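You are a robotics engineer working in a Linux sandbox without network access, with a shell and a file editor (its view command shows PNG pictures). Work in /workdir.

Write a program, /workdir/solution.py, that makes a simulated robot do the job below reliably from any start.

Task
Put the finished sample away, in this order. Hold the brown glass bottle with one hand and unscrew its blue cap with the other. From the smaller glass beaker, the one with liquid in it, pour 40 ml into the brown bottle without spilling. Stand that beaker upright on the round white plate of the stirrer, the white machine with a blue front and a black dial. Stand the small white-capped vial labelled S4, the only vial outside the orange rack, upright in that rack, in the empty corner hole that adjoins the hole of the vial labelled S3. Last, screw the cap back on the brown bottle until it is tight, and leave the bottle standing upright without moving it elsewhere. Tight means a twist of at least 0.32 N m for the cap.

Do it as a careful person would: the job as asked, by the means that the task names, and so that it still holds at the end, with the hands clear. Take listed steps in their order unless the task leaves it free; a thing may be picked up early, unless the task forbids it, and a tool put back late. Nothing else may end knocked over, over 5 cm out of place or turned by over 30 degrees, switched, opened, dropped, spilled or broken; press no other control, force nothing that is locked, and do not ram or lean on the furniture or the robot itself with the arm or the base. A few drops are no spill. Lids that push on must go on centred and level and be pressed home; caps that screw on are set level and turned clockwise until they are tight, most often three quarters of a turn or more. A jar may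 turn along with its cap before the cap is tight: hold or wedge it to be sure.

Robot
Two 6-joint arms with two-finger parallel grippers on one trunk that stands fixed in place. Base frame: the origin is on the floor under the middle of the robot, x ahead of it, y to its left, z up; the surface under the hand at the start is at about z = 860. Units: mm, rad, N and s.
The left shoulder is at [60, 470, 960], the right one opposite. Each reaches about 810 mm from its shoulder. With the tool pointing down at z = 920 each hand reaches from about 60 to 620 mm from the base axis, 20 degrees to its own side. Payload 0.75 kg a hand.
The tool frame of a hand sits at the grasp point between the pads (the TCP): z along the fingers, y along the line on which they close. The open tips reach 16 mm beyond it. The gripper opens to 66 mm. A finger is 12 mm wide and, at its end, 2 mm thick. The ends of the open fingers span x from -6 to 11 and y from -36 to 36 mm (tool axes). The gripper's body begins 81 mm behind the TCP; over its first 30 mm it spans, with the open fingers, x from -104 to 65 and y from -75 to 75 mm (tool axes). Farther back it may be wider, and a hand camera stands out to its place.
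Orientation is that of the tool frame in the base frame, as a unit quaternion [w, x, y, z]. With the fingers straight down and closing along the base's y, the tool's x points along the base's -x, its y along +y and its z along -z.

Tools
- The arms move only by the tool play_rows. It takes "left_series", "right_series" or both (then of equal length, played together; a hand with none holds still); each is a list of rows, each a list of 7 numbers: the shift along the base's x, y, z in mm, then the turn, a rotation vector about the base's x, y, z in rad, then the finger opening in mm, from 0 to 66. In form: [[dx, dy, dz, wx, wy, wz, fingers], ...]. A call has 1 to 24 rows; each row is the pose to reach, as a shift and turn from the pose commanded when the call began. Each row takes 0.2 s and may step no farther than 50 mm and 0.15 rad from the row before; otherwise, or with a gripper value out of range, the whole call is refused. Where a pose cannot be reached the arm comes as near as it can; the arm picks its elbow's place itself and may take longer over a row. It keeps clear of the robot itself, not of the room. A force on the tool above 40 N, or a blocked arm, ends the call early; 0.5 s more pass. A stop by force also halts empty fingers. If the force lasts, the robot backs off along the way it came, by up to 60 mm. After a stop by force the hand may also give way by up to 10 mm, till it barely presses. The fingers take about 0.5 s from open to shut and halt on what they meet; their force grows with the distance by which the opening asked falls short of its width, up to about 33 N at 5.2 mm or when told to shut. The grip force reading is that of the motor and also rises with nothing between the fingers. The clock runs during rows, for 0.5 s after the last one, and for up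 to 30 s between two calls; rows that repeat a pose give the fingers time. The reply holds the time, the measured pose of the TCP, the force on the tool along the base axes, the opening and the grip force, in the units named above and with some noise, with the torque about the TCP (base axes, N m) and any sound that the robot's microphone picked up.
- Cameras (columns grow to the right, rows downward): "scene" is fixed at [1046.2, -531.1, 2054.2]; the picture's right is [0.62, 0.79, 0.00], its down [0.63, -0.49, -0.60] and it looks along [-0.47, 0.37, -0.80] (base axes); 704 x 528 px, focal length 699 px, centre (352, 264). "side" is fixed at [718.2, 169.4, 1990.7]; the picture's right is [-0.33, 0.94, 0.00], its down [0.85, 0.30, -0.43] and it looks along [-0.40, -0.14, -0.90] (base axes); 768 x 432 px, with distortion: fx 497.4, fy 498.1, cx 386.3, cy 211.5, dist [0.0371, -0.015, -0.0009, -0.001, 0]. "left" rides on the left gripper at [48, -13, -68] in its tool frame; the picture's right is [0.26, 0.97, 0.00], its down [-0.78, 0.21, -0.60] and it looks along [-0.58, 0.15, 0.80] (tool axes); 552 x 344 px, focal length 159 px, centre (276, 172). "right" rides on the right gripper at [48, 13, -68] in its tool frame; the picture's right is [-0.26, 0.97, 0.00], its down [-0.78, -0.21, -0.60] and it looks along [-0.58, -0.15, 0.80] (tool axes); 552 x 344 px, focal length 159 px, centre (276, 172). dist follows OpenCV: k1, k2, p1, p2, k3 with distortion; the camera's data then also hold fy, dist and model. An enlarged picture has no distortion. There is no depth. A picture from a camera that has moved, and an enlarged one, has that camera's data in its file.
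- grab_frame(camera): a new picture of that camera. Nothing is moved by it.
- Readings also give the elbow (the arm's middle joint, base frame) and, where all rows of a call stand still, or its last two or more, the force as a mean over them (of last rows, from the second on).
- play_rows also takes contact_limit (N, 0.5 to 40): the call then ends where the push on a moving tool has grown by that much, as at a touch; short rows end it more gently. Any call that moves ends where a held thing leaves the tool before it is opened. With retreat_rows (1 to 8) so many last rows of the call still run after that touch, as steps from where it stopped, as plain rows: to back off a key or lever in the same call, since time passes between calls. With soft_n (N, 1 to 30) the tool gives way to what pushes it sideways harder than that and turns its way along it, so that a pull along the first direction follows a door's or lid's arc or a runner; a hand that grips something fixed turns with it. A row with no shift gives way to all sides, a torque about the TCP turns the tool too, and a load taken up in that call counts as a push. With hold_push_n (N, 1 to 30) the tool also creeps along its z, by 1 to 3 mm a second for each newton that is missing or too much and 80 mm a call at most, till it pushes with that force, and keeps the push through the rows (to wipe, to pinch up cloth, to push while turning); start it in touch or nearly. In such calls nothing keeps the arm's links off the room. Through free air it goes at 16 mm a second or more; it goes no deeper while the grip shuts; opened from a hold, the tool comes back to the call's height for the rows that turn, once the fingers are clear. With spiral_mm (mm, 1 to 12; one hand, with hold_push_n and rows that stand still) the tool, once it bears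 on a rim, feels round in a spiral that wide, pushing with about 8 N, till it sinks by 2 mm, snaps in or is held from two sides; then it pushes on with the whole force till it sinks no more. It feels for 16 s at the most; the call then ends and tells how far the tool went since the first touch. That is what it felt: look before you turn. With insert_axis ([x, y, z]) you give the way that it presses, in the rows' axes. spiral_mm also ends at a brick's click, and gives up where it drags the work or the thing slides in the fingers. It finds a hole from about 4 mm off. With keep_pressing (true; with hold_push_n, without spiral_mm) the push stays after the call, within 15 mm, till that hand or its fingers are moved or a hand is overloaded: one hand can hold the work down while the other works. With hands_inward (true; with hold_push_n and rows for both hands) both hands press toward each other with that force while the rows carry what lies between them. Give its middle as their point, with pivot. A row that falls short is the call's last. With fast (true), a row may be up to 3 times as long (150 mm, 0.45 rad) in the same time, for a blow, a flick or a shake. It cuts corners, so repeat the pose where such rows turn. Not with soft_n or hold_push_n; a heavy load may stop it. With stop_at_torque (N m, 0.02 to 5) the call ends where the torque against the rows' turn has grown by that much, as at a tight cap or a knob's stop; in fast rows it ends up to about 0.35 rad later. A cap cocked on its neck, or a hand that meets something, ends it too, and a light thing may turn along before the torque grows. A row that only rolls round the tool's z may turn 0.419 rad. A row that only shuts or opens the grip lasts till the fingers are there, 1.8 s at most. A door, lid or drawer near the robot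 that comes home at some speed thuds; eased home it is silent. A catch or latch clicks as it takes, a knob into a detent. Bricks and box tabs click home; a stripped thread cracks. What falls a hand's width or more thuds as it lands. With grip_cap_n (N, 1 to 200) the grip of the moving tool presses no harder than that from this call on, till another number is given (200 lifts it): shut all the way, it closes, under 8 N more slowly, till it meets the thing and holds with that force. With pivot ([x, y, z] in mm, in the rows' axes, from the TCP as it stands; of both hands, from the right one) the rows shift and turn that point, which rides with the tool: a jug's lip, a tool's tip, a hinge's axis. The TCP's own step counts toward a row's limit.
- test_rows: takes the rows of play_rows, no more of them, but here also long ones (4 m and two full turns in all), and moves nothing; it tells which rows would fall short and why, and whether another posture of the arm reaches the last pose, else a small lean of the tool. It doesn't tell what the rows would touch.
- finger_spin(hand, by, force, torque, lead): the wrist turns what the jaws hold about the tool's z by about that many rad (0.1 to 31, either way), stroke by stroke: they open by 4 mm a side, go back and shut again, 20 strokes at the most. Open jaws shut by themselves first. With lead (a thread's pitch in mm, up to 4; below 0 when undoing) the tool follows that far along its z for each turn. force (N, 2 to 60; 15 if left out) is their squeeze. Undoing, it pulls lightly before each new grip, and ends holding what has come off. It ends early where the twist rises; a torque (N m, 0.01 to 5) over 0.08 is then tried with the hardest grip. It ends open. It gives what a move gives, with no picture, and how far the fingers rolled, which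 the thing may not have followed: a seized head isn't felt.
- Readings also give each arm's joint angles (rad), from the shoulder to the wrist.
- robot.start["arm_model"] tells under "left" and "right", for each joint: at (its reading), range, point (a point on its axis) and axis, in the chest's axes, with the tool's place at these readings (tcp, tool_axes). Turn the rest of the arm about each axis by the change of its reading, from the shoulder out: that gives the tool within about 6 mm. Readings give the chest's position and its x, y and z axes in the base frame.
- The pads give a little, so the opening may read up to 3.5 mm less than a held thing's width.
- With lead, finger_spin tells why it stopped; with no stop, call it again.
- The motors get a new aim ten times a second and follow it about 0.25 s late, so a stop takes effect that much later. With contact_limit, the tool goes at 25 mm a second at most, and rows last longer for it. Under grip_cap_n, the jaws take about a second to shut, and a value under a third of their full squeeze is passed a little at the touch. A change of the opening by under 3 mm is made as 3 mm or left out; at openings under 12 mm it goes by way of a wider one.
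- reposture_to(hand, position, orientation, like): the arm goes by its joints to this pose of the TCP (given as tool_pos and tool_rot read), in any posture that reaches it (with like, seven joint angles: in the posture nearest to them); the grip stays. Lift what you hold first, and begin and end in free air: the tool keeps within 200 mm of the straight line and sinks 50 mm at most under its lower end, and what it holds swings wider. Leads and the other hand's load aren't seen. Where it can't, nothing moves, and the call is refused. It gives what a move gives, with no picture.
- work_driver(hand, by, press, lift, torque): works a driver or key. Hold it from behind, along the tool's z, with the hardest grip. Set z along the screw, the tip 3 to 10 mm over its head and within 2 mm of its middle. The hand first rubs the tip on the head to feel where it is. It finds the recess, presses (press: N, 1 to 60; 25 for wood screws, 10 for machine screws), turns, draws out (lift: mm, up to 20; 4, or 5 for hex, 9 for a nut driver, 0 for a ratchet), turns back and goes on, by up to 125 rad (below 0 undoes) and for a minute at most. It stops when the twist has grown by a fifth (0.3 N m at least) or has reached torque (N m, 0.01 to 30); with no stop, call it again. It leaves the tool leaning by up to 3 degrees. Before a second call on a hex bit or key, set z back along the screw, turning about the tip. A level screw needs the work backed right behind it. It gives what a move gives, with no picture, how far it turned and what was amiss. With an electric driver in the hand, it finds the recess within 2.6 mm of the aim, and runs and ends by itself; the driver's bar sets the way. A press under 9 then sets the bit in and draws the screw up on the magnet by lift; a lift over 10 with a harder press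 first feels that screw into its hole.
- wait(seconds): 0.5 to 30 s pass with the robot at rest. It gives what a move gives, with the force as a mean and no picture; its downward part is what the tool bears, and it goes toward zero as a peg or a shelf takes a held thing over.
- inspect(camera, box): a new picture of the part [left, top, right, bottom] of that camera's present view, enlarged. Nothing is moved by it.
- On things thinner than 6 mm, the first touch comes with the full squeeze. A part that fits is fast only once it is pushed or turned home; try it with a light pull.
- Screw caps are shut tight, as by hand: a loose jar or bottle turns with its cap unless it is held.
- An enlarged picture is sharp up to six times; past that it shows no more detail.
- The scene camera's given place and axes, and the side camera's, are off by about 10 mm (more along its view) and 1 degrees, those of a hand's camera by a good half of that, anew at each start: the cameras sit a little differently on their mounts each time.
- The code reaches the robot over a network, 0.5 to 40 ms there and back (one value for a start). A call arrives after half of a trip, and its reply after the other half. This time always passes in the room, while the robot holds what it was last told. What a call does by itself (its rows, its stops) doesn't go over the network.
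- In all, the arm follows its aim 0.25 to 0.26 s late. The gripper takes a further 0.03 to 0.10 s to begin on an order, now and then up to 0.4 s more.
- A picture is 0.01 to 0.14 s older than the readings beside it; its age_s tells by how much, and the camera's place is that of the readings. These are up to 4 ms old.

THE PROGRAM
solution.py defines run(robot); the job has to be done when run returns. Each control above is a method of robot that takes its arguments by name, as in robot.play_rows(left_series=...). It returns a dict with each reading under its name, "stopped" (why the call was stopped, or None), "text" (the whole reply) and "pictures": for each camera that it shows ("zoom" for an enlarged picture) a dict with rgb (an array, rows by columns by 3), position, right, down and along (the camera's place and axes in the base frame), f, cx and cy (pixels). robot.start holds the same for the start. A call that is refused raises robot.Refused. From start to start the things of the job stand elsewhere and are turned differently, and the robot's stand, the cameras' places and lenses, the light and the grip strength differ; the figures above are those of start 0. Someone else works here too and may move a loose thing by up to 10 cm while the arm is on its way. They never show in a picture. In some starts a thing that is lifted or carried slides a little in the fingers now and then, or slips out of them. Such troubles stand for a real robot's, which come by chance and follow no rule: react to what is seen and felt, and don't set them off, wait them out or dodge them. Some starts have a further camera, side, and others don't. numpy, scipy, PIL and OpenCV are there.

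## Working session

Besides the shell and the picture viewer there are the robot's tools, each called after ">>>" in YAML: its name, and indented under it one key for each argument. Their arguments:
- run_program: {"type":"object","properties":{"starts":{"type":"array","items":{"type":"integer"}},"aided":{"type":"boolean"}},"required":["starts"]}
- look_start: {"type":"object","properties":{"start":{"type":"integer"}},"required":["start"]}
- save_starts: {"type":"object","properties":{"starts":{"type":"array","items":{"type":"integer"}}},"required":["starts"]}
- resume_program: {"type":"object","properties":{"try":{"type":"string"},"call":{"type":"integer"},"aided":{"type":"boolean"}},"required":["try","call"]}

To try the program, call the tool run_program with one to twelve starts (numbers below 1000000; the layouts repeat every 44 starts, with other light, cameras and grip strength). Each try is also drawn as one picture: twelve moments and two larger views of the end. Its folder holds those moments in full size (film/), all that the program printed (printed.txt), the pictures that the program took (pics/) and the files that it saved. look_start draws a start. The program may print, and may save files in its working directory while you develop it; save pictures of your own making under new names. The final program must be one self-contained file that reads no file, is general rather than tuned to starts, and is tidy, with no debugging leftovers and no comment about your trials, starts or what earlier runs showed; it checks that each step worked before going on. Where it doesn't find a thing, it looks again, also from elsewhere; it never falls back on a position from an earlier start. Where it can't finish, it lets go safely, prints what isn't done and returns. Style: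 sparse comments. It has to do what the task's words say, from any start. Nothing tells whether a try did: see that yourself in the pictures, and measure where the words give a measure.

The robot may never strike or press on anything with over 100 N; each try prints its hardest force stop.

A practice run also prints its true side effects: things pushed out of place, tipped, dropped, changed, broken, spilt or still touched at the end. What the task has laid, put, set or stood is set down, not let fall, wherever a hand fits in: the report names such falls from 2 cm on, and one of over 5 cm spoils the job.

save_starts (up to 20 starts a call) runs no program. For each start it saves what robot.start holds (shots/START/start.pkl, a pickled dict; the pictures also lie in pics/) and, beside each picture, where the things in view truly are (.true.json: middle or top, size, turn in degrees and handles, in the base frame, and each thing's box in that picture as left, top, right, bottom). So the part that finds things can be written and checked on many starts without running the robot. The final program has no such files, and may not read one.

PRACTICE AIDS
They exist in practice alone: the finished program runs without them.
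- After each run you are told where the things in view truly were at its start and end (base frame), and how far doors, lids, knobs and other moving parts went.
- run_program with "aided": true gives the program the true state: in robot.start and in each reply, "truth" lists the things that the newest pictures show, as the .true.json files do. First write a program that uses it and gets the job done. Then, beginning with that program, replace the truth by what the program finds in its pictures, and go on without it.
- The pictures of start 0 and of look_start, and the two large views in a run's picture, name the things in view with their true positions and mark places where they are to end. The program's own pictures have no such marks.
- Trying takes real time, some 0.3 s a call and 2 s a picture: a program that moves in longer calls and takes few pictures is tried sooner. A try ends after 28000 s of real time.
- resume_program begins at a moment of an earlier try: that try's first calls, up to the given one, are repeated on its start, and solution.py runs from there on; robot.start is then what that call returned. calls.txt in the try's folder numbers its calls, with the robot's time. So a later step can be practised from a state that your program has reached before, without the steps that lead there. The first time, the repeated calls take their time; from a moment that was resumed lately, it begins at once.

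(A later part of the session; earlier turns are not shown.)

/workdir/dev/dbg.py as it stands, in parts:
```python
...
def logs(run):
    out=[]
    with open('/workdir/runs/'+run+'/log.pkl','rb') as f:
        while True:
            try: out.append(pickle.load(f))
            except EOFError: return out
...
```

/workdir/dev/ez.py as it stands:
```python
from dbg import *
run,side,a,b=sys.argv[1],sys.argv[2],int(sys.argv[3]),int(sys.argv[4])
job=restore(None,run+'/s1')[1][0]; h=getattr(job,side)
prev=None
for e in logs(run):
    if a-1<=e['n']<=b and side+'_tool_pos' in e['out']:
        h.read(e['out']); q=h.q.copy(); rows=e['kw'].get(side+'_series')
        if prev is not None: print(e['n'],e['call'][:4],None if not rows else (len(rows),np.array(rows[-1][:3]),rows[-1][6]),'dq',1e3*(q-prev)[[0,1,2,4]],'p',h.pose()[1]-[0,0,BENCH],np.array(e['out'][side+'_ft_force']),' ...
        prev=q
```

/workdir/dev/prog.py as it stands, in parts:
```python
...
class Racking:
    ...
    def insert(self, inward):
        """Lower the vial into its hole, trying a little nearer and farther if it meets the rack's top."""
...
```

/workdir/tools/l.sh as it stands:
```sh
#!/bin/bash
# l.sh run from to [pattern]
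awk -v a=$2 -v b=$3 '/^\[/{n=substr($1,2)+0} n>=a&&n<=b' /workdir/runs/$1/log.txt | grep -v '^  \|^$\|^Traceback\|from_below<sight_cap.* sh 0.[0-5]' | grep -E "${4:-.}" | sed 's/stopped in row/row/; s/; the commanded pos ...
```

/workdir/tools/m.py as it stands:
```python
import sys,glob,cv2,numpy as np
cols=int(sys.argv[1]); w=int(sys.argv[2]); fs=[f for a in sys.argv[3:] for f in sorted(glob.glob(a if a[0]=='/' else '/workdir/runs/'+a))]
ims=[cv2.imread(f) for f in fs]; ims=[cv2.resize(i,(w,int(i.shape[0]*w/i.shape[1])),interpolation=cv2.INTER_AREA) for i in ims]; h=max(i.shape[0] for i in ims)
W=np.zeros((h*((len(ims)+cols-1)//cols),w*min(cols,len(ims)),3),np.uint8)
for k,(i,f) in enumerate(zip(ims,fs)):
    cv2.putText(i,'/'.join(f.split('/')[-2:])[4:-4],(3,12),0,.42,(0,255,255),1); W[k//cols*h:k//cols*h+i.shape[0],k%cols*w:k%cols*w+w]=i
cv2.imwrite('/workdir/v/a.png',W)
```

>>> run_program:
  starts: [131,99,93,94,106,119]
  aided: true

```text
start 131: the program ran to its end; ended at 1311 s after 670 calls; force stops 0; side effects: none; picture: runs/031_start131/film.png
truly, at the start (base frame, mm): lab bottle middle [413.0, -87.0, 928.0], turned 138.0 degrees; small beaker middle [429.0, -295.0, 896.0], turned -170.0 degrees; stirrer plate top [750.0, -220.0, 930.0], turned -90.0 degrees; sample vial middle [450.0, 0.0, 888.0], turned -90.0 degrees; vial rack back third hole top [633.0, 34.0, 864.0], turned -87.0 degrees; cap middle [413.0, -87.0, 989.0], turned 138.0 degrees; fluorescence detector zero key middle [651.0, 541.0, 992.0], slid to -0.0 (shut 0.0, open 1.0); vial cap middle [450.0, 0.0, 914.0], turned -90.0 degrees; fluorescence detector read key middle [651.0, 541.0, 961.0], slid to -0.0 (shut 0.0, open 1.0); fluorescence detector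 ok key middle [650.0, 569.0, 953.0], slid to -0.0 (shut 0.0, open 1.0); medium beaker middle [585.0, -210.0, 907.0], turned -70.0 degrees
truly, at the end (base frame, mm): lab bottle middle [412.0, -79.0, 928.0], turned 137.0 degrees; small beaker middle [748.0, -219.0, 966.0], turned -177.0 degrees; stirrer plate top [750.0, -220.0, 930.0], turned -90.0 degrees; sample vial middle [634.0, 34.0, 892.0], turned -77.0 degrees; vial rack back third hole top [633.0, 34.0, 864.0], turned -87.0 degrees; measuring cylinder middle [590.0, -540.0, 985.0], turned -90.0 degrees; fluorescence detector zero key middle [651.0, 541.0, 992.0], slid to -0.0 (shut 0.0, open 1.0); sponge middle [575.0, -350.0, 873.0]; cap middle [412.0, -79.0, 989.0], turned 97.0 degrees; fluorescence detector read key middle [651.0, 541.0, 961.0], slid to -0.0 (shut 0.0, open 1.0); fluorescence detector ok key middle [650.0, 569.0, 953.0], slid to -0.0 (shut 0.0, open 1.0); mixer cup middle [680.0, -430.0, 951.0], slid to -0.0 (shut 0.0, open 4.0); medium beaker middle [585.0, -210.0, 907.0], turned -70.0 degrees; glass syringe middle [587.0, 274.0, 865.0], turned 86.0 degrees; cell lid middle [744.0, 411.0, 1059.0], turned to -0.0 degrees (shut 0.0, open 120.0); weighing dish middle [588.0, -635.0, 871.0], turned -90.0 degrees
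truly, parts that move: fluorescence detector zero key slides from 0 (shut) to 1 (open) mm: -0 at the start, -0 to -0 on the way, -0 at the end; fluorescence detector read key slides from 0 (shut) to 1 (open) mm: -0 at the start, -0 to -0 on the way, -0 at the end; fluorescence detector ok key slides from 0 (shut) to 1 (open) mm: -0 at the start, -0 to -0 on the way, -0 at the end; mixer cup slides from 0 (shut) to 4 (open) mm: -0 at the start, -0 to -0 on the way, -0 at the end; stirrer dial turns from 0 (shut) to 180 (open) degrees: 0 at the start, 0 to 0 on the way, 0 at the end; syringe plunger slides from 0 (shut) to 60 (open) mm: -0 at the start, -0 to -0 on the way, -0 at the end; cell lid turns from 0 (shut) to 120 (open) degrees: -0 at the start, -0 to -0 on the way, -0 at the end; spare eject button slides from 0 (shut) to 2 (open) mm: -0 at the start, -0 to -0 on the way, -0 at the end
Poured 40.0 ml.
FAIL close 411 Failed("the bottle's neck does not show")
FAIL close 472 Failed("the bottle's neck does not show")
FAIL close 529 Failed("the bottle's neck does not show")
DONE [54.6, 19.4, 17.8, 14.6] 1.07 8.0

start 99: the program ran to its end; ended at 1346 s after 728 calls; force stops 0; side effects: none; picture: runs/031_start99/film.png
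truly, at the start (base frame, mm): lab bottle middle [425.0, -2.0, 928.0], turned -142.0 degrees; small beaker middle [435.0, -213.0, 896.0], turned -28.0 degrees; stirrer plate top [700.0, -120.0, 930.0], turned -90.0 degrees; sample vial middle [400.0, 100.0, 888.0], turned -90.0 degrees; vial rack back third hole top [583.0, 134.0, 864.0], turned -87.0 degrees; measuring cylinder middle [540.0, -440.0, 985.0], turned -90.0 degrees; jar lid middle [535.0, -620.0, 929.0], turned -100.0 degrees; weighing dish middle [538.0, -535.0, 871.0], turned -90.0 degrees; fluorescence detector zero key middle [601.0, 641.0, 992.0], slid to -0.0 (shut 0.0, open 1.0); salt jar middle [535.0, -620.0, 896.0], turned -100.0 degrees; glass syringe middle [537.0, 374.0, 865.0], turned 86.0 degrees; fluorescence detector read key middle [601.0, 641.0, 961.0], slid to -0.0 (shut 0.0, open 1.0); cell lid middle [694.0, 511.0, 1059.0], turned to -0.0 degrees (shut 0.0, open 120.0); bottle cap middle [560.0, -735.0, 983.0], turned -80.0 degrees; mixer cup middle [630.0, -330.0, 951.0], slid to -0.0 (shut 0.0, open 4.0); fluorescence detector ok key middle [600.0, 669.0, 953.0], slid to -0.0 (shut 0.0, open 1.0)
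truly, at the end (base frame, mm): lab bottle middle [420.0, -2.0, 928.0], turned -152.0 degrees; small beaker middle [697.0, -120.0, 966.0], turned -40.0 degrees; stirrer plate top [700.0, -120.0, 930.0], turned -90.0 degrees; sample vial middle [585.0, 132.0, 892.0], turned -74.0 degrees; vial rack back third hole top [583.0, 134.0, 864.0], turned -87.0 degrees; measuring cylinder middle [540.0, -440.0, 985.0], turned -90.0 degrees; jar lid middle [535.0, -620.0, 929.0], turned -100.0 degrees; glass syringe middle [537.0, 374.0, 865.0], turned 86.0 degrees; weighing dish middle [538.0, -535.0, 871.0], turned -90.0 degrees; syringe plunger middle [531.0, 296.0, 865.0], slid to -0.0 (shut 0.0, open 60.0); mixer cup middle [630.0, -330.0, 951.0], slid to -0.0 (shut 0.0, open 4.0); vial cap middle [537.0, 216.0, 918.0], turned -100.0 degrees; fluorescence detector zero key middle [601.0, 641.0, 992.0], slid to -0.0 (shut 0.0, open 1.0); salt jar middle [535.0, -620.0, 896.0], turned -100.0 degrees; sponge middle [525.0, -250.0, 873.0]; sealed reference cell middle [608.0, 389.0, 891.0], turned -94.0 degrees
truly, parts that move: fluorescence detector zero key slides from 0 (shut) to 1 (open) mm: -0 at the start, -0 to -0 on the way, -0 at the end; fluorescence detector read key slides from 0 (shut) to 1 (open) mm: -0 at the start, -0 to -0 on the way, -0 at the end; cell lid turns from 0 (shut) to 120 (open) degrees: -0 at the start, -0 to -0 on the way, -0 at the end; mixer cup slides from 0 (shut) to 4 (open) mm: -0 at the start, -0 to -0 on the way, -0 at the end; fluorescence detector ok key slides from 0 (shut) to 1 (open) mm: -0 at the start, -0 to -0 on the way, -0 at the end; syringe plunger slides from 0 (shut) to 60 (open) mm: -0 at the start, -0 to -0 on the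 way, -0 at the end; stirrer dial turns from 0 (shut) to 180 (open) degrees: 0 at the start, 0 to 0 on the way, 0 at the end; spare eject button slides from 0 (shut) to 2 (open) mm: -0 at the start, -0 to -0 on the way, -0 at the end
Poured 39.4 ml.
FAIL close 495 Failed('the cap does not go over the neck')
FAIL close 613 Failed('the left hand does not reach so far')
DONE [55.8, 24.9, 16.3] 0.97 8.0

start 93: the program ran to its end; ended at 913 s after 510 calls; force stops 0; side effects: none; picture: runs/031_start93/film.png
truly, at the start (base frame, mm): lab bottle middle [329.0, -216.0, 928.0], turned 31.0 degrees; small beaker middle [371.0, -355.0, 896.0], turned -53.0 degrees; stirrer plate top [650.0, -270.0, 930.0], turned -90.0 degrees; sample vial middle [350.0, -50.0, 888.0], turned -90.0 degrees; vial rack back third hole top [533.0, -16.0, 864.0], turned -87.0 degrees; cap middle [329.0, -216.0, 989.0], turned 31.0 degrees; fluorescence detector ex key middle [550.0, 510.0, 999.0], slid to -0.0 (shut 0.0, open 1.0); fluorescence detector digit three key middle [550.0, 527.0, 999.0], slid to -0.0 (shut 0.0, open 1.0); fluorescence detector zero key middle [551.0, 490.0, 992.0], slid to -0.0 (shut 0.0, open 1.0); fluorescence detector digit two key middle [549.0, 544.0, 999.0], slid to -0.0 (shut 0.0, open 1.0); fluorescence detector digit one key middle [549.0, 560.0, 999.0], slid to -0.0 (shut 0.0, open 1.0); fluorescence detector digit six key middle [550.0, 527.0, 984.0], slid to -0.0 (shut 0.0, open 1.0); fluorescence detector read key middle [551.0, 490.0, 961.0], slid to -0.0 (shut 0.0, open 1.0); fluorescence detector ok key middle [550.0, 518.0, 953.0], slid to -0.0 (shut 0.0, open 1.0); medium beaker middle [485.0, -260.0, 907.0],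 turned -70.0 degrees; cell lid middle [644.0, 361.0, 1059.0], turned to -0.0 degrees (shut 0.0, open 120.0)
truly, at the end (base frame, mm): lab bottle middle [329.0, -214.0, 928.0], turned 37.0 degrees; small beaker middle [649.0, -269.0, 966.0], turned -55.0 degrees; stirrer plate top [650.0, -270.0, 930.0], turned -90.0 degrees; sample vial middle [535.0, -18.0, 892.0], turned -75.0 degrees; vial rack back third hole top [533.0, -16.0, 864.0], turned -87.0 degrees; cap middle [329.0, -214.0, 989.0], turned -29.0 degrees; fluorescence detector ex key middle [550.0, 510.0, 999.0], slid to -0.0 (shut 0.0, open 1.0); fluorescence detector zero key middle [551.0, 490.0, 992.0], slid to -0.0 (shut 0.0, open 1.0); fluorescence detector digit three key middle [550.0, 527.0, 999.0], slid to -0.0 (shut 0.0, open 1.0); measuring cylinder middle [490.0, -590.0, 985.0], turned -90.0 degrees; fluorescence detector digit two key middle [549.0, 544.0, 999.0], slid to -0.0 (shut 0.0, open 1.0); fluorescence detector digit six key middle [550.0, 527.0, 984.0], slid to -0.0 (shut 0.0, open 1.0); fluorescence detector digit one key middle [549.0, 560.0, 999.0], slid to -0.0 (shut 0.0, open 1.0); sponge middle [475.0, -400.0, 873.0]; fluorescence detector read key middle [551.0, 490.0, 961.0], slid to -0.0 (shut 0.0, open 1.0); fluorescence detector ok key middle [550.0, 518.0, 953.0], slid to -0.0 (shut 0.0, open 1.0)
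truly, parts that move: fluorescence detector ex key slides from 0 (shut) to 1 (open) mm: -0 at the start, -0 to -0 on the way, -0 at the end; fluorescence detector digit three key slides from 0 (shut) to 1 (open) mm: -0 at the start, -0 to -0 on the way, -0 at the end; fluorescence detector zero key slides from 0 (shut) to 1 (open) mm: -0 at the start, -0 to -0 on the way, -0 at the end; fluorescence detector digit two key slides from 0 (shut) to 1 (open) mm: -0 at the start, -0 to -0 on the way, -0 at the end; fluorescence detector digit one key slides from 0 (shut) to 1 (open) mm: -0 at the start, -0 to -0 on the way, -0 at the end; fluorescence detector digit six key slides from 0 (shut) to 1 (open) mm: -0 at the start, -0 to -0 on the way, -0 at the end; fluorescence detector read key slides from 0 (shut) to 1 (open) mm: -0 at the start, -0 to -0 on the way, -0 at the end; fluorescence detector ok key slides from 0 (shut) to 1 (open) mm: -0 at the start, -0 to -0 on the way, -0 at the end
Poured 42.3 ml.
DONE [56.4, 20.3, 20.0, 18.1, 14.2] 0.89 7.8

start 94: the program ran to its end; ended at 954 s after 487 calls; force stops 0; side effects: none; picture: runs/031_start94/film.png
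truly, at the start (base frame, mm): lab bottle middle [439.0, -91.0, 928.0], turned -41.0 degrees; small beaker middle [441.0, -309.0, 896.0], turned -90.0 degrees; stirrer plate top [700.0, -220.0, 930.0], turned -90.0 degrees; sample vial middle [400.0, 0.0, 888.0], turned -90.0 degrees; vial rack back third hole top [583.0, 34.0, 864.0], turned -87.0 degrees; cap middle [439.0, -91.0, 989.0], turned -41.0 degrees; fluorescence detector zero key middle [601.0, 540.0, 992.0], slid to -0.0 (shut 0.0, open 1.0); fluorescence detector digit three key middle [600.0, 577.0, 999.0], slid to -0.0 (shut 0.0, open 1.0); fluorescence detector read key middle [601.0, 540.0, 961.0], slid to -0.0 (shut 0.0, open 1.0); fluorescence detector ok key middle [600.0, 568.0, 953.0], slid to -0.0 (shut 0.0, open 1.0); vial cap middle [400.0, 0.0, 914.0], turned -90.0 degrees; medium beaker middle [535.0, -210.0, 907.0], turned -70.0 degrees; cell lid middle [694.0, 411.0, 1059.0], turned to -0.0 degrees (shut 0.0, open 120.0); bottle cap middle [650.0, -95.0, 1023.0], turned -90.0 degrees; glass syringe middle [537.0, 274.0, 865.0], turned 86.0 degrees; sponge middle [525.0, -350.0, 873.0]
truly, at the end (base frame, mm): lab bottle middle [433.0, -90.0, 928.0], turned -39.0 degrees; small beaker middle [698.0, -220.0, 966.0], turned -87.0 degrees; stirrer plate top [700.0, -220.0, 930.0], turned -90.0 degrees; sample vial middle [584.0, 32.0, 892.0], turned -77.0 degrees; vial rack back third hole top [583.0, 34.0, 864.0], turned -87.0 degrees; measuring cylinder middle [540.0, -540.0, 985.0], turned -90.0 degrees; fluorescence detector zero key middle [601.0, 540.0, 992.0], slid to -0.0 (shut 0.0, open 1.0); fluorescence detector digit three key middle [600.0, 577.0, 999.0], slid to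 -0.0 (shut 0.0, open 1.0); sponge middle [525.0, -350.0, 873.0]; fluorescence detector read key middle [601.0, 540.0, 961.0], slid to -0.0 (shut 0.0, open 1.0); fluorescence detector ok key middle [600.0, 568.0, 953.0], slid to -0.0 (shut 0.0, open 1.0); mixer cup middle [630.0, -430.0, 951.0], slid to -0.0 (shut 0.0, open 4.0); cell lid middle [694.0, 411.0, 1059.0], turned to -0.0 degrees (shut 0.0, open 120.0); cap middle [433.0, -90.0, 989.0], turned -28.0 degrees; glass syringe middle [537.0, 274.0, 865.0], turned 86.0 degrees; vortex mixer middle [630.0, -430.0, 899.0], turned -95.0 degrees
truly, parts that move: fluorescence detector zero key slides from 0 (shut) to 1 (open) mm: -0 at the start, -0 to -0 on the way, -0 at the end; fluorescence detector digit three key slides from 0 (shut) to 1 (open) mm: -0 at the start, -0 to -0 on the way, -0 at the end; fluorescence detector read key slides from 0 (shut) to 1 (open) mm: -0 at the start, -0 to -0 on the way, -0 at the end; fluorescence detector ok key slides from 0 (shut) to 1 (open) mm: -0 at the start, -0 to -0 on the way, -0 at the end; cell lid turns from 0 (shut) to 120 (open) degrees: -0 at the start, -0 to -0 on the way, -0 at the end; stirrer dial turns from 0 (shut) to 180 (open) degrees: 0 at the start, 0 to 0 on the way, 0 at the end; mixer cup slides from 0 (shut) to 4 (open) mm: -0 at the start, -0 to -0 on the way, -0 at the end; spare eject button slides from 0 (shut) to 2 (open) mm: -0 at the start, -0 to -0 on the way, -0 at the end
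FAIL pour 212 Failed('the small beaker has slid in the fingers')
Poured 40.7 ml.
DONE [57.2, 24.4, 25.2, 16.4] 0.86 7.8

start 106: the program ran to its end; ended at 1301 s after 666 calls; force stops 0; side effects: none; picture: runs/031_start106/film.png
truly, at the start (base frame, mm): lab bottle middle [424.0, 16.0, 928.0], turned 171.0 degrees; small beaker middle [365.0, -187.0, 896.0], turned 100.0 degrees; stirrer plate top [700.0, -120.0, 930.0], turned -90.0 degrees; sample vial middle [400.0, 100.0, 888.0], turned -90.0 degrees; vial rack back third hole top [583.0, 134.0, 864.0], turned -87.0 degrees; measuring cylinder middle [540.0, -440.0, 985.0], turned -90.0 degrees; jar lid middle [535.0, -620.0, 929.0], turned -100.0 degrees; weighing dish middle [538.0, -535.0, 871.0], turned -90.0 degrees; fluorescence detector zero key middle [601.0, 641.0, 992.0], slid to -0.0 (shut 0.0, open 1.0); salt jar middle [535.0, -620.0, 896.0], turned -100.0 degrees; glass syringe middle [537.0, 374.0, 865.0], turned 86.0 degrees; fluorescence detector digit three key middle [600.0, 677.0, 999.0], slid to -0.0 (shut 0.0, open 1.0); fluorescence detector read key middle [601.0, 641.0, 961.0], slid to -0.0 (shut 0.0, open 1.0); cell lid middle [694.0, 511.0, 1059.0], turned to -0.0 degrees (shut 0.0, open 120.0); bottle cap middle [560.0, -735.0, 983.0], turned -80.0 degrees; fluorescence detector ok key middle [600.0, 669.0, 953.0], slid to -0.0 (shut 0.0, open 1.0)
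truly, at the end (base frame, mm): lab bottle middle [426.0, 16.0, 928.0], turned 160.0 degrees; small beaker middle [703.0, -118.0, 966.0], turned 75.0 degrees; stirrer plate top [700.0, -120.0, 930.0], turned -90.0 degrees; sample vial middle [585.0, 134.0, 892.0], turned -75.0 degrees; vial rack back third hole top [583.0, 135.0, 864.0], turned -87.0 degrees; measuring cylinder middle [540.0, -440.0, 985.0], turned -90.0 degrees; jar lid middle [535.0, -620.0, 929.0], turned -100.0 degrees; glass syringe middle [537.0, 374.0, 865.0], turned 86.0 degrees; weighing dish middle [538.0, -535.0, 871.0], turned -90.0 degrees; syringe plunger middle [531.0, 296.0, 865.0], slid to -0.0 (shut 0.0, open 60.0); vial cap middle [537.0, 216.0, 918.0], turned -100.0 degrees; fluorescence detector zero key middle [601.0, 641.0, 992.0], slid to -0.0 (shut 0.0, open 1.0); sealed reference cell middle [608.0, 389.0, 891.0], turned -94.0 degrees; mixer cup middle [630.0, -330.0, 951.0], slid to -0.0 (shut 0.0, open 4.0); sealed reference cell middle [606.0, 363.0, 891.0], turned -94.0 degrees; salt jar middle [535.0, -620.0, 896.0], turned -100.0 degrees
truly, parts that move: fluorescence detector zero key slides from 0 (shut) to 1 (open) mm: -0 at the start, -0 to -0 on the way, -0 at the end; fluorescence detector digit three key slides from 0 (shut) to 1 (open) mm: -0 at the start, -0 to -0 on the way, -0 at the end; fluorescence detector read key slides from 0 (shut) to 1 (open) mm: -0 at the start, -0 to -0 on the way, -0 at the end; cell lid turns from 0 (shut) to 120 (open) degrees: -0 at the start, -0 to -0 on the way, -0 at the end; fluorescence detector ok key slides from 0 (shut) to 1 (open) mm: -0 at the start, -0 to -0 on the way, -0 at the end; mixer cup slides from 0 (shut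) to 4 (open) mm: -0 at the start, -0 to -0 on the way, -0 at the end; stirrer dial turns from 0 (shut) to 180 (open) degrees: 0 at the start, 0 to 0 on the way, 0 at the end; spare eject button slides from 0 (shut) to 2 (open) mm: -0 at the start, -0 to -0 on the way, -0 at the end
Poured 39.3 ml.
FAIL close 358 Failed('the hand gets no hold on the bottle')
FAIL close 402 Failed("the bottle's neck does not show")
FAIL close 462 Failed("the bottle's neck does not show")
FAIL close 523 Failed("the bottle's neck does not show")
DONE [58.7, 30.3, 19.4] 1.0 7.9

start 119: the program ran to its end; ended at 1926 s after 1067 calls; force stops 0; side effects: none; picture: runs/031_start119/film.png
truly, at the start (base frame, mm): lab bottle middle [471.0, -73.0, 928.0], turned -95.0 degrees; small beaker middle [437.0, -286.0, 896.0], turned 69.0 degrees; stirrer plate top [700.0, -220.0, 930.0], turned -90.0 degrees; sample vial middle [400.0, 0.0, 888.0], turned -90.0 degrees; vial rack back third hole top [583.0, 34.0, 864.0], turned -87.0 degrees; cap middle [471.0, -73.0, 989.0], turned -95.0 degrees; fluorescence detector zero key middle [601.0, 540.0, 992.0], slid to -0.0 (shut 0.0, open 1.0); fluorescence detector ex key middle [600.0, 560.0, 999.0], slid to -0.0 (shut 0.0, open 1.0); fluorescence detector read key middle [601.0, 540.0, 961.0], slid to -0.0 (shut 0.0, open 1.0); vial cap middle [400.0, 0.0, 914.0], turned -90.0 degrees; fluorescence detector ok key middle [600.0, 568.0, 953.0], slid to -0.0 (shut 0.0, open 1.0); medium beaker middle [535.0, -210.0, 907.0], turned -70.0 degrees; cell lid middle [694.0, 411.0, 1059.0], turned to -0.0 degrees (shut 0.0, open 120.0); bottle cap middle [650.0, -95.0, 1023.0], turned -90.0 degrees; sponge middle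 [525.0, -350.0, 873.0]; glass syringe middle [537.0, 274.0, 865.0], turned 86.0 degrees
truly, at the end (base frame, mm): lab bottle middle [470.0, -57.0, 928.0], turned -75.0 degrees; small beaker middle [700.0, -221.0, 966.0], turned 66.0 degrees; stirrer plate top [700.0, -220.0, 930.0], turned -90.0 degrees; sample vial middle [585.0, 34.0, 892.0], turned -76.0 degrees; vial rack back third hole top [583.0, 35.0, 864.0], turned -87.0 degrees; measuring cylinder middle [540.0, -540.0, 985.0], turned -90.0 degrees; fluorescence detector zero key middle [601.0, 540.0, 992.0], slid to -0.0 (shut 0.0, open 1.0); fluorescence detector ex key middle [600.0, 560.0, 999.0], slid to -0.0 (shut 0.0, open 1.0); fluorescence detector read key middle [601.0, 540.0, 961.0], slid to -0.0 (shut 0.0, open 1.0); sponge middle [525.0, -350.0, 873.0]; fluorescence detector ok key middle [600.0, 568.0, 953.0], slid to -0.0 (shut 0.0, open 1.0); mixer cup middle [630.0, -430.0, 951.0], slid to -0.0 (shut 0.0, open 4.0); cell lid middle [694.0, 411.0, 1059.0], turned to -0.0 degrees (shut 0.0, open 120.0); medium beaker middle [545.0, -249.0, 907.0], turned -75.0 degrees; glass syringe middle [537.0, 274.0, 865.0], turned 86.0 degrees; vortex mixer middle [630.0, -430.0, 899.0], turned -95.0 degrees
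truly, parts that move: fluorescence detector zero key slides from 0 (shut) to 1 (open) mm: -0 at the start, -0 to -0 on the way, -0 at the end; fluorescence detector ex key slides from 0 (shut) to 1 (open) mm: -0 at the start, -0 to -0 on the way, -0 at the end; fluorescence detector read key slides from 0 (shut) to 1 (open) mm: -0 at the start, -0 to -0 on the way, -0 at the end; fluorescence detector ok key slides from 0 (shut) to 1 (open) mm: -0 at the start, -0 to -0 on the way, -0 at the end; cell lid turns from 0 (shut) to 120 (open) degrees: -0 at the start, -0 to -0 on the way, -0 at the end; stirrer dial turns from 0 (shut) to 180 (open) degrees: 0 at the start, 0 to 0 on the way, 0 at the end; mixer cup slides from 0 (shut) to 4 (open) mm: -0 at the start, -0 to -0 on the way, -0 at the end; spare eject button slides from 0 (shut) to 2 (open) mm: -0 at the start, -0 to -0 on the way, -0 at the end
FAIL pour 163 Failed('the small beaker has slid in the fingers')
Poured 41.3 ml.
FAIL close 479 Failed('the cap does not go over the neck')
FAIL close 618 Failed('the cap does not go over the neck')
FAIL close 753 Failed('the cap does not go over the neck')
FAIL close 897 Failed('the cap does not go over the neck')
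DONE [57.7, 58.0, 27.3, 16.4] 0.87 7.5
```

```bash
cd /workdir; grep -h 'sight_neck' runs/031*/log.txt | cut -c1-150; python3 tools/m.py 4 480 '031_start131/f41[01]*Bottle.jpg' '031_start131/f47[12]*Bottle.jpg' '031_start106/f40[12]*Bottle.jpg' '031_start106/f46[12]*Bottle.jpg' $(grep -H 'sight_neck' runs/031_start{99,119}/log.txt | sed -E 's/runs\/(.*)\/log.txt:\[([0-9]+) .*/\1\/f\2_*Bottle.jpg/')
```

```text
[402 t797] fit Bottle sight_neck<refit<close sh 0.31 [428.8  25.5   3.1] moved [-2.2 -2.2  3.1] tilt0.0 err [1.8 8.5 3.1]
    self.sight_neck()
  File "solution.py", line 1599, in sight_neck
[462 t907] fit Bottle sight_neck<refit<close sh 0.24 [428.6  26.1   0.8] moved [-2.2 -2.5  0.8] tilt0.0 err [2.6 8.1 0.8]
    self.sight_neck()
  File "solution.py", line 1599, in sight_neck
[523 t1019] fit Bottle sight_neck<refit<close sh 0.22 [429.   26.    0.4] moved [-2.3 -1.8  0.4] tilt0.0 err [3.  8.  0.4]
    self.sight_neck()
  File "solution.py", line 1599, in sight_neck
[576 t1117] fit Bottle sight_neck<refit<close sh 0.88 [426.1  19.8   0.9] moved [ 0.  -2.2  0.9] tilt0.0 err [-0.9  2.8  0.9]
[407 t784] fit Bottle sight_neck<refit<close sh 0.88 [463.3 -59.6   1.7] moved [-4.   3.2  1.7] tilt0.0 err [-5.7  1.4  1.7]
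[543 t1015] fit Bottle sight_neck<refit<close sh 0.88 [464.  -59.7   1.8] moved [-1.2  2.4  1.8] tilt0.0 err [-5.   1.3  1.8]
[685 t1255] fit Bottle sight_neck<refit<close sh 0.94 [462.9 -58.3   1.6] moved [-1.4  2.8  1.6] tilt0.0 err [-5.1  0.7  1.6]
[818 t1476] fit Bottle sight_neck<refit<close sh 0.98 [464.5 -58.1   1.3] moved [-3.4  3.8  1.3] tilt0.0 err [-5.5  1.9  1.3]
[959 t1719] fit Bottle sight_neck<refit<close sh 0.88 [464.8 -58.3   2.4] moved [-3.9  3.8  2.4] tilt0.0 err [-5.2  0.7  2.4]
[411 t823] fit Bottle sight_neck<refit<close sh 0.34 [411.5 -86.2   4.2] moved [-2.3  0.6  4.2] tilt0.0 err [ 0.5 -4.2  4.2]
    self.sight_neck()
  File "solution.py", line 1599, in sight_neck
[472 t936] fit Bottle sight_neck<refit<close sh 0.32 [412.7 -86.2   4. ] moved [-1.8  1.5  4. ] tilt0.0 err [ 0.7 -4.2  4. ]
    self.sight_neck()
  File "solution.py", line 1599, in sight_neck
[529 t1038] fit Bottle sight_neck<refit<close sh 0.40 [412.1 -85.2   3.8] moved [-1.4  1.   3.8] tilt0.0 err [ 0.1 -4.2  3.8]
    self.sight_neck()
  File "solution.py", line 1599, in sight_neck
[588 t1143] fit Bottle sight_neck<refit<close sh 0.87 [412.3 -79.2  -1. ] moved [-3.2  5.9 -1. ] tilt0.0 err [-1.7  0.8 -1. ]
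[448 t800] fit Bottle sight_neck<refit<close sh 0.77 [ 325.4 -215.9    0.8] moved [-0.8  3.5  0.8] tilt0.0 err [-4.6 -0.9  0.8]
[408 t787] fit Bottle sight_neck<refit<close sh 0.68 [436.2 -92.3   2.4] moved [-3.8  4.1  2.4] tilt0.0 err [ 0.2 -1.3  2.4]
[379 t730] fit Bottle sight_neck<refit<close sh 0.65 [421.3   0.5   4.5] moved [ 0.1 -2.2  4.5] tilt0.0 err [-2.7  3.5  4.5]
[555 t1024] fit Bottle sight_neck<refit<close sh 0.80 [420.9   0.    5.1] moved [ 0.4 -2.4  5.1] tilt0.0 err [-2.1  4.   5.1]
```

View /workdir/v/a.png

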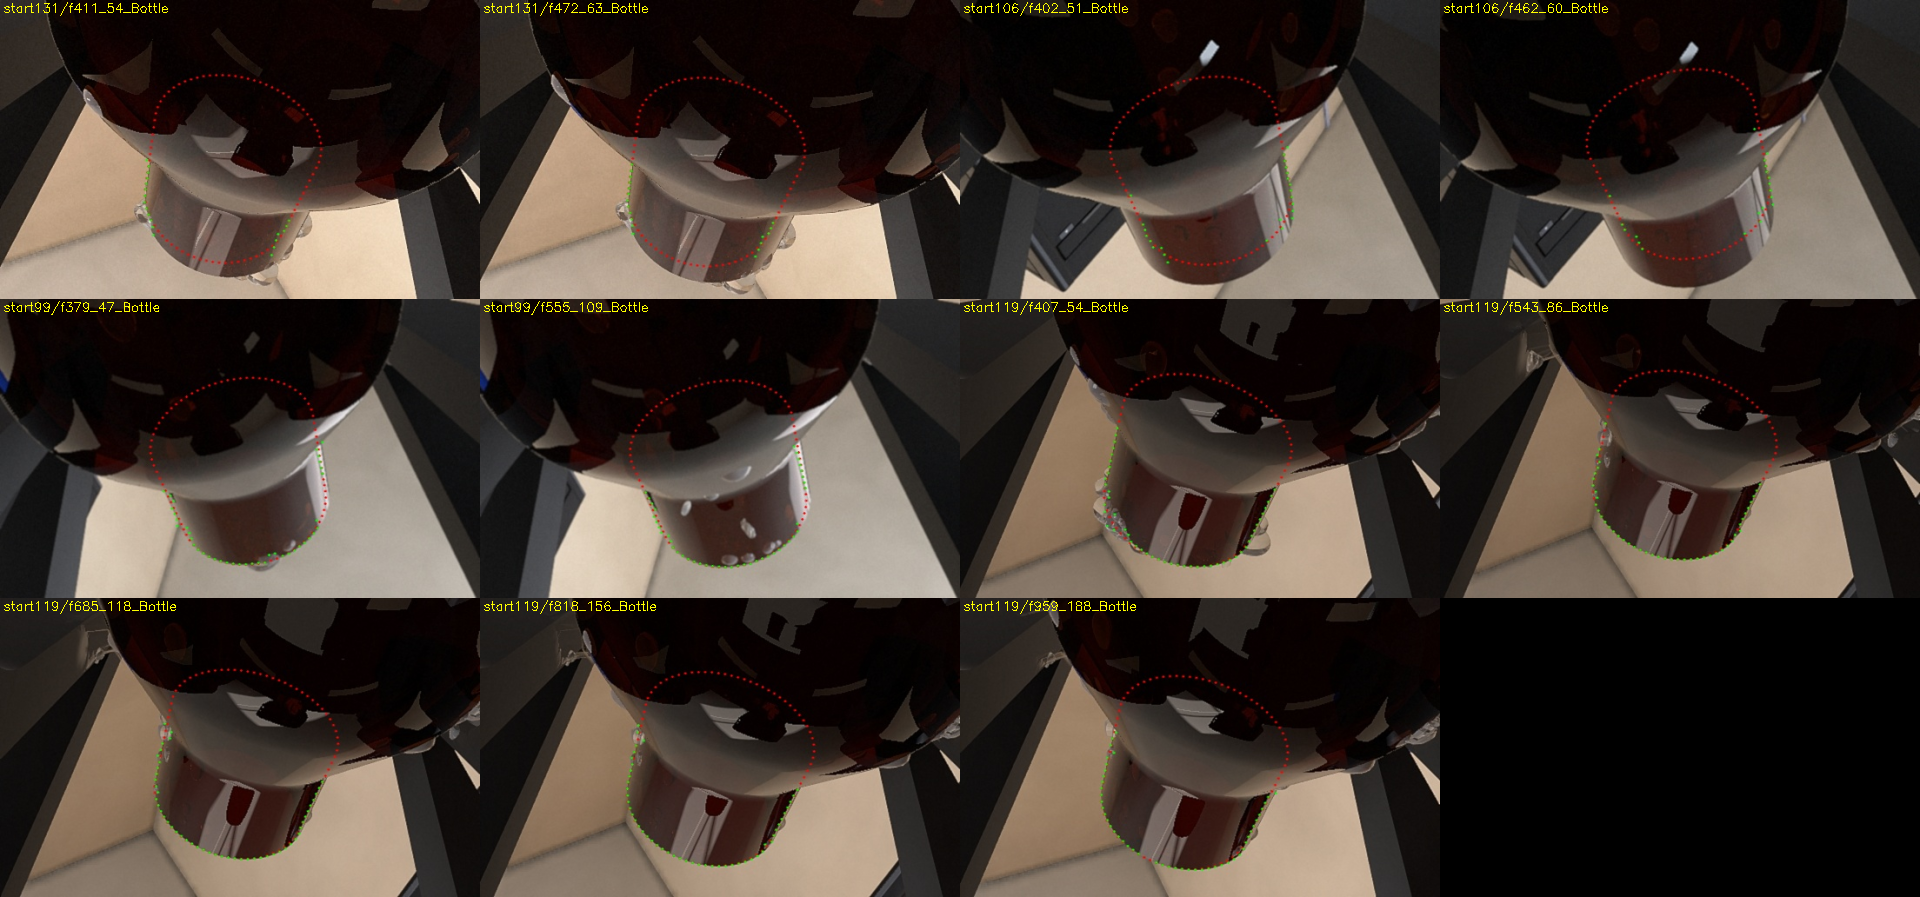

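```bash
cd /workdir && tools/l.sh 031_start119 380 480 | grep -v 'follow<\|moved \[[-0-9. ]* -[3-9]\.[0-9]*\]\|moved \[[-0-9. ]* [3-9]\.[0-9]*\] .*from' | W=150 awk '/from_below/{if($1==l)next; l=$1} {print}' | sed 's/from_below<sight_cap<//'; tools/l.sh 031_start119 955 1000 | grep -v 'follow<' | awk '/from_below/{if($1==l)next; l=$1} {print}'| sed 's/from_below<sight_cap<//'; python3 dev/ez.py 031_start119 left 388 399
```

```text
[380 t729] fit Cap confirm<inspect<look_at sh 0.97 [320.2 -159.8 -2. ] moved [-1.2 -0.7 -2. ] tilt0.0 err [-5.8 2.2 -2. ]
[385 t750] fit Bottle confirm<confirm<g sh 0.62 [463.2 -61.5 -0.4] moved [-0.3 -1.7 -0.4] tilt0.0 err [-6.8 1.5 -0.4]
[385 t750] Bottle.confirm True False blue -16.14
[389 t756] fit Bottle confirm<confirm<g sh 0.75 [467.5 -63.9 3.1] moved [4.2 -2.4 3.1] tilt0.0 err [-2.5 -0.9 3.1]
[389 t756] Bottle.confirm True False blue -31.41
[396 t770] shut left brown bottle 57.80 [463.7 -60.7 104.5]
[397 t772] hold left 1.22 0.44 1.59 w 57.60
[400 t776] fit Cap confirm<inspect<pick_cap sh 0.99 [320.4 -160.4 -0.6] moved [0.2 -0.6 -0.6] tilt0.0 err [-5.6 1.6 -0.6]
[403 t782] shut right blue cap 45.60 [321.4 -160.3 20.6]
[404 t782] fit Cap confirm<pick_cap<refit sh 0.91 [321.3 -160.5 -0.1] moved [0.9 -0.1 -0.1] tilt0.0 err [-4.7 1.5 -0.1]
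[406 t784] review Cap pick_cap<refit NEW turn [0. 0.1 -0. ] foot [-0.1 -0.1 0.1] err [-5. 1. -0.6] tilt 0.27 0
[407 t784] fit Bottle sight_neck<refit<close sh 0.88 [463.3 -59.6 1.7] moved [-4. 3.2 1.7] tilt0.0 err [-5.7 1.4 1.7]
[411 t790] review Cap centre<refit NEW turn [0. 1.7 -0. ] foot [0.8 0.3 -0.9] err [-6.8 2.8 1.1] tilt 0.95 1
[418 t802] fit Cap centre sh 0.83 [463.7 -60. 141.8] moved [0.9 -0.7 3.8] tilt2.4 err [-6.5 2.6 -0.2]
[423 t810] fit Cap centre sh 0.82 [462.6 -59.4 141.3] moved [-0.2 -0.3 3.3] tilt2.5 err [-6.7 2.1 -0.8]
[428 t819] ease refit 24.54 [17.3 14.6 9.3] T+0.09 [462.2 -58.8 136.4]
[430 t820] review Cap centre<refit NEW turn [0. 1.1 -0. ] foot [0.6 0.3 -0.7] err [-6.1 2.7 -0.1] tilt 0.74 2
[432 t822] fit Cap centre sh 0.85 [463. -59.3 141.5] moved [0.2 -0.3 3.5] tilt2.2 err [-6.3 2.3 -0.6]
[438 t833] ease refit 24.77 [16.7 14.5 14.2] T+0.10 [464.1 -59.4 136.6]
[440 t835] review Cap centre<refit NEW turn [0. 1. -0.] foot [0.5 0.2 -0.4] err [-6.3 3. 0.2] tilt 0.51 1
[444 t841] fit Cap centre sh 0.85 [463.2 -58.9 143.6] moved [0.5 0.1 5.6] tilt1.6 err [-5.9 1.8 -0.4]
[450 t852] ease refit 24.14 [4.3 4. 8.9] T+0.03 [461.9 -56.5 136.2]
[452 t853] review Cap centre<refit NEW turn [0. 1.2 -0. ] foot [0.6 0.2 -0.5] err [-7. 2.8 -0.4] tilt 1.01 0
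[456 t859] fit Cap centre sh 0.86 [463.1 -59.5 140.3] moved [0.2 -0.5 2.3] tilt1.1 err [-6. 2.3 -0.7]
[462 t870] ease refit 24.39 [14.8 11.4 10.6] T+0.07 [463.9 -61.2 136.4]
[464 t872] review Cap centre<refit NEW turn [0. 1.2 -0. ] foot [0.5 0.2 -0.4] err [-6.1 3.2 0.2] tilt 0.50 1
[471 t884] fit Cap centre sh 0.70 [462.3 -59. 141.9] moved [-0.4 -0.2 3.9] tilt1.0 err [-6.9 2.2 -2.1]
[478 t896] ease refit 24.37 [17.4 18.5 14.7] T+0.00 [459.9 -55.9 136.5]
[479 t898] Traceback (most recent call last):
<run_path>.Failed: the cap does not go over the neck
[955 t1717] shut right blue cap 45.60 [318.7 -153.7 21. ]
[956 t1717] fit Cap confirm<pick_cap<refit sh 0.89 [319. -153.4 0. ] moved [0.3 -0.2 0. ] tilt0.0 err [-5. 0.6 0. ]
[958 t1719] review Cap pick_cap<refit NEW turn [0. -0. -0.] foot [-0.2 -0.1 0.1] err [-4.5 1.4 -0.9] tilt 0.40 0
[959 t1719] fit Bottle sight_neck<refit<close sh 0.88 [464.8 -58.3 2.4] moved [-3.9 3.8 2.4] tilt0.0 err [-5.2 0.7 2.4]
[962 t1724] review Cap centre<refit NEW turn [0. 1.1 -0. ] foot [0.6 0.2 -0.7] err [-6.6 3. -0. ] tilt 1.29 0
[965 t1728] fit Cap centre sh 0.86 [465.1 -58.6 143. ] moved [0.4 -0.3 5. ] tilt1.7 err [-5.9 2. -1. ]
[971 t1738] ease refit 24.36 [8.8 7. 5.9] T+0.01 [464.1 -57.9 136.3]
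[973 t1740] review Cap centre<refit NEW turn [0. 0.7 -0. ] foot [0.5 0.1 -0.5] err [-6.5 3.1 0.1] tilt 0.26 1
[977 t1746] fit Cap centre sh 0.85 [465.3 -57.9 142. ] moved [0.5 0.2 4. ] tilt1.9 err [-5.9 2.7 -1. ]
[982 t1755] ease refit 23.88 [-9.6 -8.4 -5.7] T-0.06 [464.6 -59.4 136.3]
[984 t1756] review Cap centre<refit NEW turn [0. 0.4 -0. ] foot [0.4 0.2 -0.5] err [-6.1 3. -0.3] tilt 0.37 0
[989 t1764] fit Cap centre sh 0.85 [464.8 -58.3 140.7] moved [-0.1 -0.1 2.7] tilt1.3 err [-6.2 2.5 -1.3]
[998 t1781] ease refit 8.56 [-9.2 -9.1 -3.2] T+0.07 [463.4 -55.7 120.5]
388 play (6, array([ -0.8,  -3.6, -81.8]), 66.0) dq [  -3.4  139.3   22.6 -163.9] p [417.3  -1.7 106.6] [ 2.2 -1.8  5.9] w 66.0 hz 298.2 give 3.09
390 play (7, array([10.4, -8.8,  7.2]), 66.0) dq [  2.5  17.1 -41.1  27.2] p [423.6  -8.7 107.3] [-10.1  11.9   3.3] w 66.0 hz 298.3 give 3.15
391 play (11, array([ 41.1, -51.7,   3.4]), 66.0) dq [   5.1  154.1 -318.4  160.6] p [467.4 -59.3 110.2] [-11.7  14.8   4.2] w 66.0 hz 298.4 give 3.59
392 play (7, array([ -4.8,  -0.1, -10.4]), 66.0) dq [-4.2 10.9 -0.7 -0.3] p [464.9 -61.5 103.3] [ 1.9 -0.7  3.2] w 66.0 hz 298.4 give 3.59
393 play (7, array([2.6, 3. , 8.6]), 66.0) dq [ 3.9 -0.8  7.8 -8.6] p [465.4 -59.2 102.2] [ 4.7 -6.7 -2. ] w 66.0 hz 298.5 give 3.57
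394 play (7, array([-0.4, -3.4, 10. ]), 66.0) dq [-0.3 -0.3 -9.1 -5.2] p [466.4 -60.5 107.3] [-7.  10.7  0.3] w 66.0 hz 298.6 give 3.59
395 play (7, array([-2.5,  1.4, -7.6]), 66.0) dq [-5.6  0.5  7.5  0.1] p [463.8 -60.8 103.7] [ 6.  -5.8 -2.1] w 66.0 hz 298.6 give 3.57
396 play (3, array([0., 0., 0.]), 0.0) dq [-0.2 -0.7  0.7 -3.5] p [463.7 -60.7 104.5] [ 5.6 -5.1  0.2] w 57.8 hz 298.7 give 3.57
397 play (4, array([ -2.1,   3. , -43. ]), 0.0) dq [ -0.1 -12.2  -0.   42. ] p [463.9 -60.4 104.3] [  9.2 -12.9  12.4] w 57.6 hz 298.7 give 3.59
398 play None dq [-0.  -0.5  0.6  0.2] p [463.8 -60.3 104.4] [  9.3 -12.2  11.7] w 57.6 hz 298.7 give 3.59
399 play None dq [-0.4 -0.9  1.4  0. ] p [463.4 -60.2 104.4] [ 6.7 -9.2 13.6] w 57.6 hz 75.7 give 3.58
```

```bash
cd /workdir && tools/l.sh 031_start99 575 625 | grep -v 'follow<\|from_below'; grep -A14 '^\[613.*Trace' runs/031_start99/log.txt | grep -v File | head; echo; tools/l.sh 031_start106 335 358;  python3 dev/ez.py 031_start106 right 336 358 | cut -c1-175; python3 - <<'E'
import sys; sys.path.insert(0,'dev')
from dbg import *
last=None
for e in logs('031_start119'):
    for t in e['out'].get('truth',[]):
        if t['name']=='medium beaker' and t['centre']!=last: last=t['centre']; print(e['n'],last)
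E
```

```text
[587 t1074] ease refit 23.58 [11.1 -14.6 15.2] T-0.03 [419.2 -0.4 135.5]
[589 t1076] review Cap centre<refit NEW turn [0. -8. -0.] foot [1.4 -0.4 5.3] err [-5.6 1.1 0. ] tilt 0.54 1
[611 t1114] ease refit 7.69 [8.8 -14.5 18.7] T+0.06 [417.9 -3.9 119.7]
[613 t1116] Traceback (most recent call last):
<run_path>.Failed: the left hand does not reach so far
[613 t1116] Traceback (most recent call last):
    try: step(); break
         ~~~~^^
    self.tighten()
    ~~~~~~~~~~~~^^
    out=f(self,*a,**k); m=after(self,out,*a); m and say(cls.__name__+'.'+name,m); return out
    self.grip(self.ends[1])
    ~~~~~~~~~^^^^^^^^^^^^^^
    self.regain(heading)
    ~~~~~~~~~~~^^^^^^^^^

[335 t675] fit Bottle confirm<confirm<g sh 0.57 [421.1 18.9 0.3] moved [-0.4 -0.3 0.3] tilt0.0 err [-3.9 3.9 0.3]
[335 t675] Bottle.confirm True False blue -20.96
[339 t681] fit Bottle confirm<confirm<g sh 0.49 [429.9 25.4 5.4] moved [8.8 6.4 5.4] tilt0.0 err [4.9 10.4 5.4]
[339 t681] Bottle.confirm True False blue -15.10
[344 t691] shut right brown bottle 51.50 [428.2 23. 111.1]
[349 t699] shut right brown bottle 53.10 [428.3 24.7 109.4]
[354 t707] shut right brown bottle 53.80 [428.9 25.9 107.9]
[358 t712] shut right brown bottle 59.50 [428.7 26.3 102.7]
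[358 t712] Traceback (most recent call last):
<run_path>.Failed: the hand gets no hold on the bottle
337 play (11, array([ -4.2,  -5.3, -99.4]), 66.0) dq [    3.1    23.2   884.8 -1808.3] p [375.3 -41.4 163.9] [2.4 1.8 7.2] w 65.9 hz 291.9 give 2.88
338 play (6, array([  0.8,  -0.6, -60.6]), 66.0) dq [  -0.7  169.8   24.4 -195.6] p [375.3 -41.3 103.1] [0.6 2.9 6.2] w 65.9 hz 291.9 give 2.73
340 play (7, array([14.6, 11.6, 19.4]), 66.0) dq [-12.1   0.7 -63.2  72. ] p [387.8 -31.2 111.7] [-6.  -6.6 -1.4] w 65.9 hz 291.9 give 2.84
341 play (11, array([38.2, 54.4, -6.2]), 66.0) dq [   1.9  149.3 -283.4  124. ] p [427.5  22.3 112. ] [ -8.  -11.8   3.7] w 65.9 hz 291.9 give 3.24
342 play (7, array([ -2. ,  -2.7, -10.9]), 66.0) dq [  0.6  14.9   4.8 -18.4] p [426.9  21.6 104.6] [3.1 1.7 6.3] w 65.9 hz 291.8 give 3.22
343 play (7, array([ 3.9,  1. , 15. ]), 66.0) dq [-2.1 -1.2 -2.7 -6.6] p [427.7  21.8 107.7] [-5.9 -6.2  1.3] w 65.9 hz 291.8 give 3.23
344 play (3, array([0., 0., 0.]), 0.0) dq [ 0.8  0.  -5.7 -5. ] p [428.2  23.  111.1] [-5.  -5.1  1.8] w 51.5 hz 291.8 give 3.24
345 play (1, array([-0.9,  0.1,  1.9]), 0.0) dq [-0.1 -0.2 -0.3 -0.1] p [428.2  23.  111.3] [-1.7 -0.8 -0.4] w 51.2 hz 291.8 give 3.24
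346 play (3, array([0., 0., 0.]), 66.0) dq [-0.3  0.3 -0.9  0.2] p [428.4  23.1 111.5] [-1.4 -0.4 -0.1] w 65.9 hz 291.8 give 3.24
347 play (7, array([ -0.9,  -1.2, -19.5]), 66.0) dq [  0.9  19.1   4.  -16.3] p [428.9  21.7 101.4] [ 1.3 -0.4  7. ] w 65.9 hz 291.7 give 3.22
348 play (7, array([ 0.8,  3.3, 15. ]), 66.0) dq [-0.   0.  -4.6 -3. ] p [428.5  23.3 103.8] [-3.2 -5.3  0.1] w 65.9 hz 291.7 give 3.23
349 play (3, array([0., 0., 0.]), 0.0) dq [  2.   -0.3  -5.4 -16.3] p [428.3  24.7 109.4] [-2.6 -3.  -0.2] w 53.1 hz 291.7 give 3.23
350 play (1, array([-0.8,  0.4,  2.1]), 0.0) dq [ 0.2 -0.5 -0.7  1.6] p [428.2  24.9 109.7] [-1. -4.  2.] w 52.8 hz 291.7 give 3.23
351 play (3, array([0., 0., 0.]), 66.0) dq [ 0.2  0.4 -1.1  0.4] p [428.5  25.1 109.8] [-0.3 -3.   0. ] w 65.9 hz 291.6 give 3.24
352 play (7, array([ -0.2,  -1.6, -18.2]), 66.0) dq [ 0.1 15.7  3.6 -9.6] p [428.   24.5 100.6] [0.3 1.7 6.1] w 65.9 hz 291.5 give 3.22
353 play (7, array([ 1.9,  2.4, 15.6]), 66.0) dq [-1.7  0.  -5.1 -7. ] p [428.6  25.3 104. ] [-3.1 -4.6  0.1] w 65.9 hz 291.5 give 3.23
354 play (3, array([0., 0., 0.]), 0.0) dq [ -0.2  -0.3  -3.6 -11.3] p [428.9  25.9 107.9] [-1.8 -1.6  1.7] w 53.8 hz 291.5 give 3.23
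355 play (1, array([-0.8,  0.2,  2. ]), 0.0) dq [ 0.1 -0.  -0.2 -0. ] p [428.9  26.  108. ] [-0.9 -1.4  0.4] w 53.8 hz 291.4 give 3.23
356 play (3, array([0., 0., 0.]), 66.0) dq [-0.3 -0.6  0.7  0.4] p [428.9  25.8 108.1] [ 2.2  3.3 -0.8] w 65.6 hz 291.4 give 3.23
357 play (7, array([ -1.1,   1.1, -14.3]), 66.0) dq [ 2.6 12.1 -0.8 -7.5] p [428.3  26.4 102.4] [-1.8 -4.3  5.2] w 65.6 hz 291.4 give 3.22
358 play (3, array([0., 0., 0.]), 0.0) dq [-2.   0.8 -0.7 -2.5] p [428.7  26.3 102.7] [-2.5 -4.3  3.6] w 59.5 hz 291.4 give 3.22
0 [535.0, -210.0, 907.0]
201 [544.0, -184.0, 907.0]
217 [546.0, -244.0, 907.0]
249 [552.0, -228.0, 907.0]
264 [545.0, -249.0, 907.0]
```

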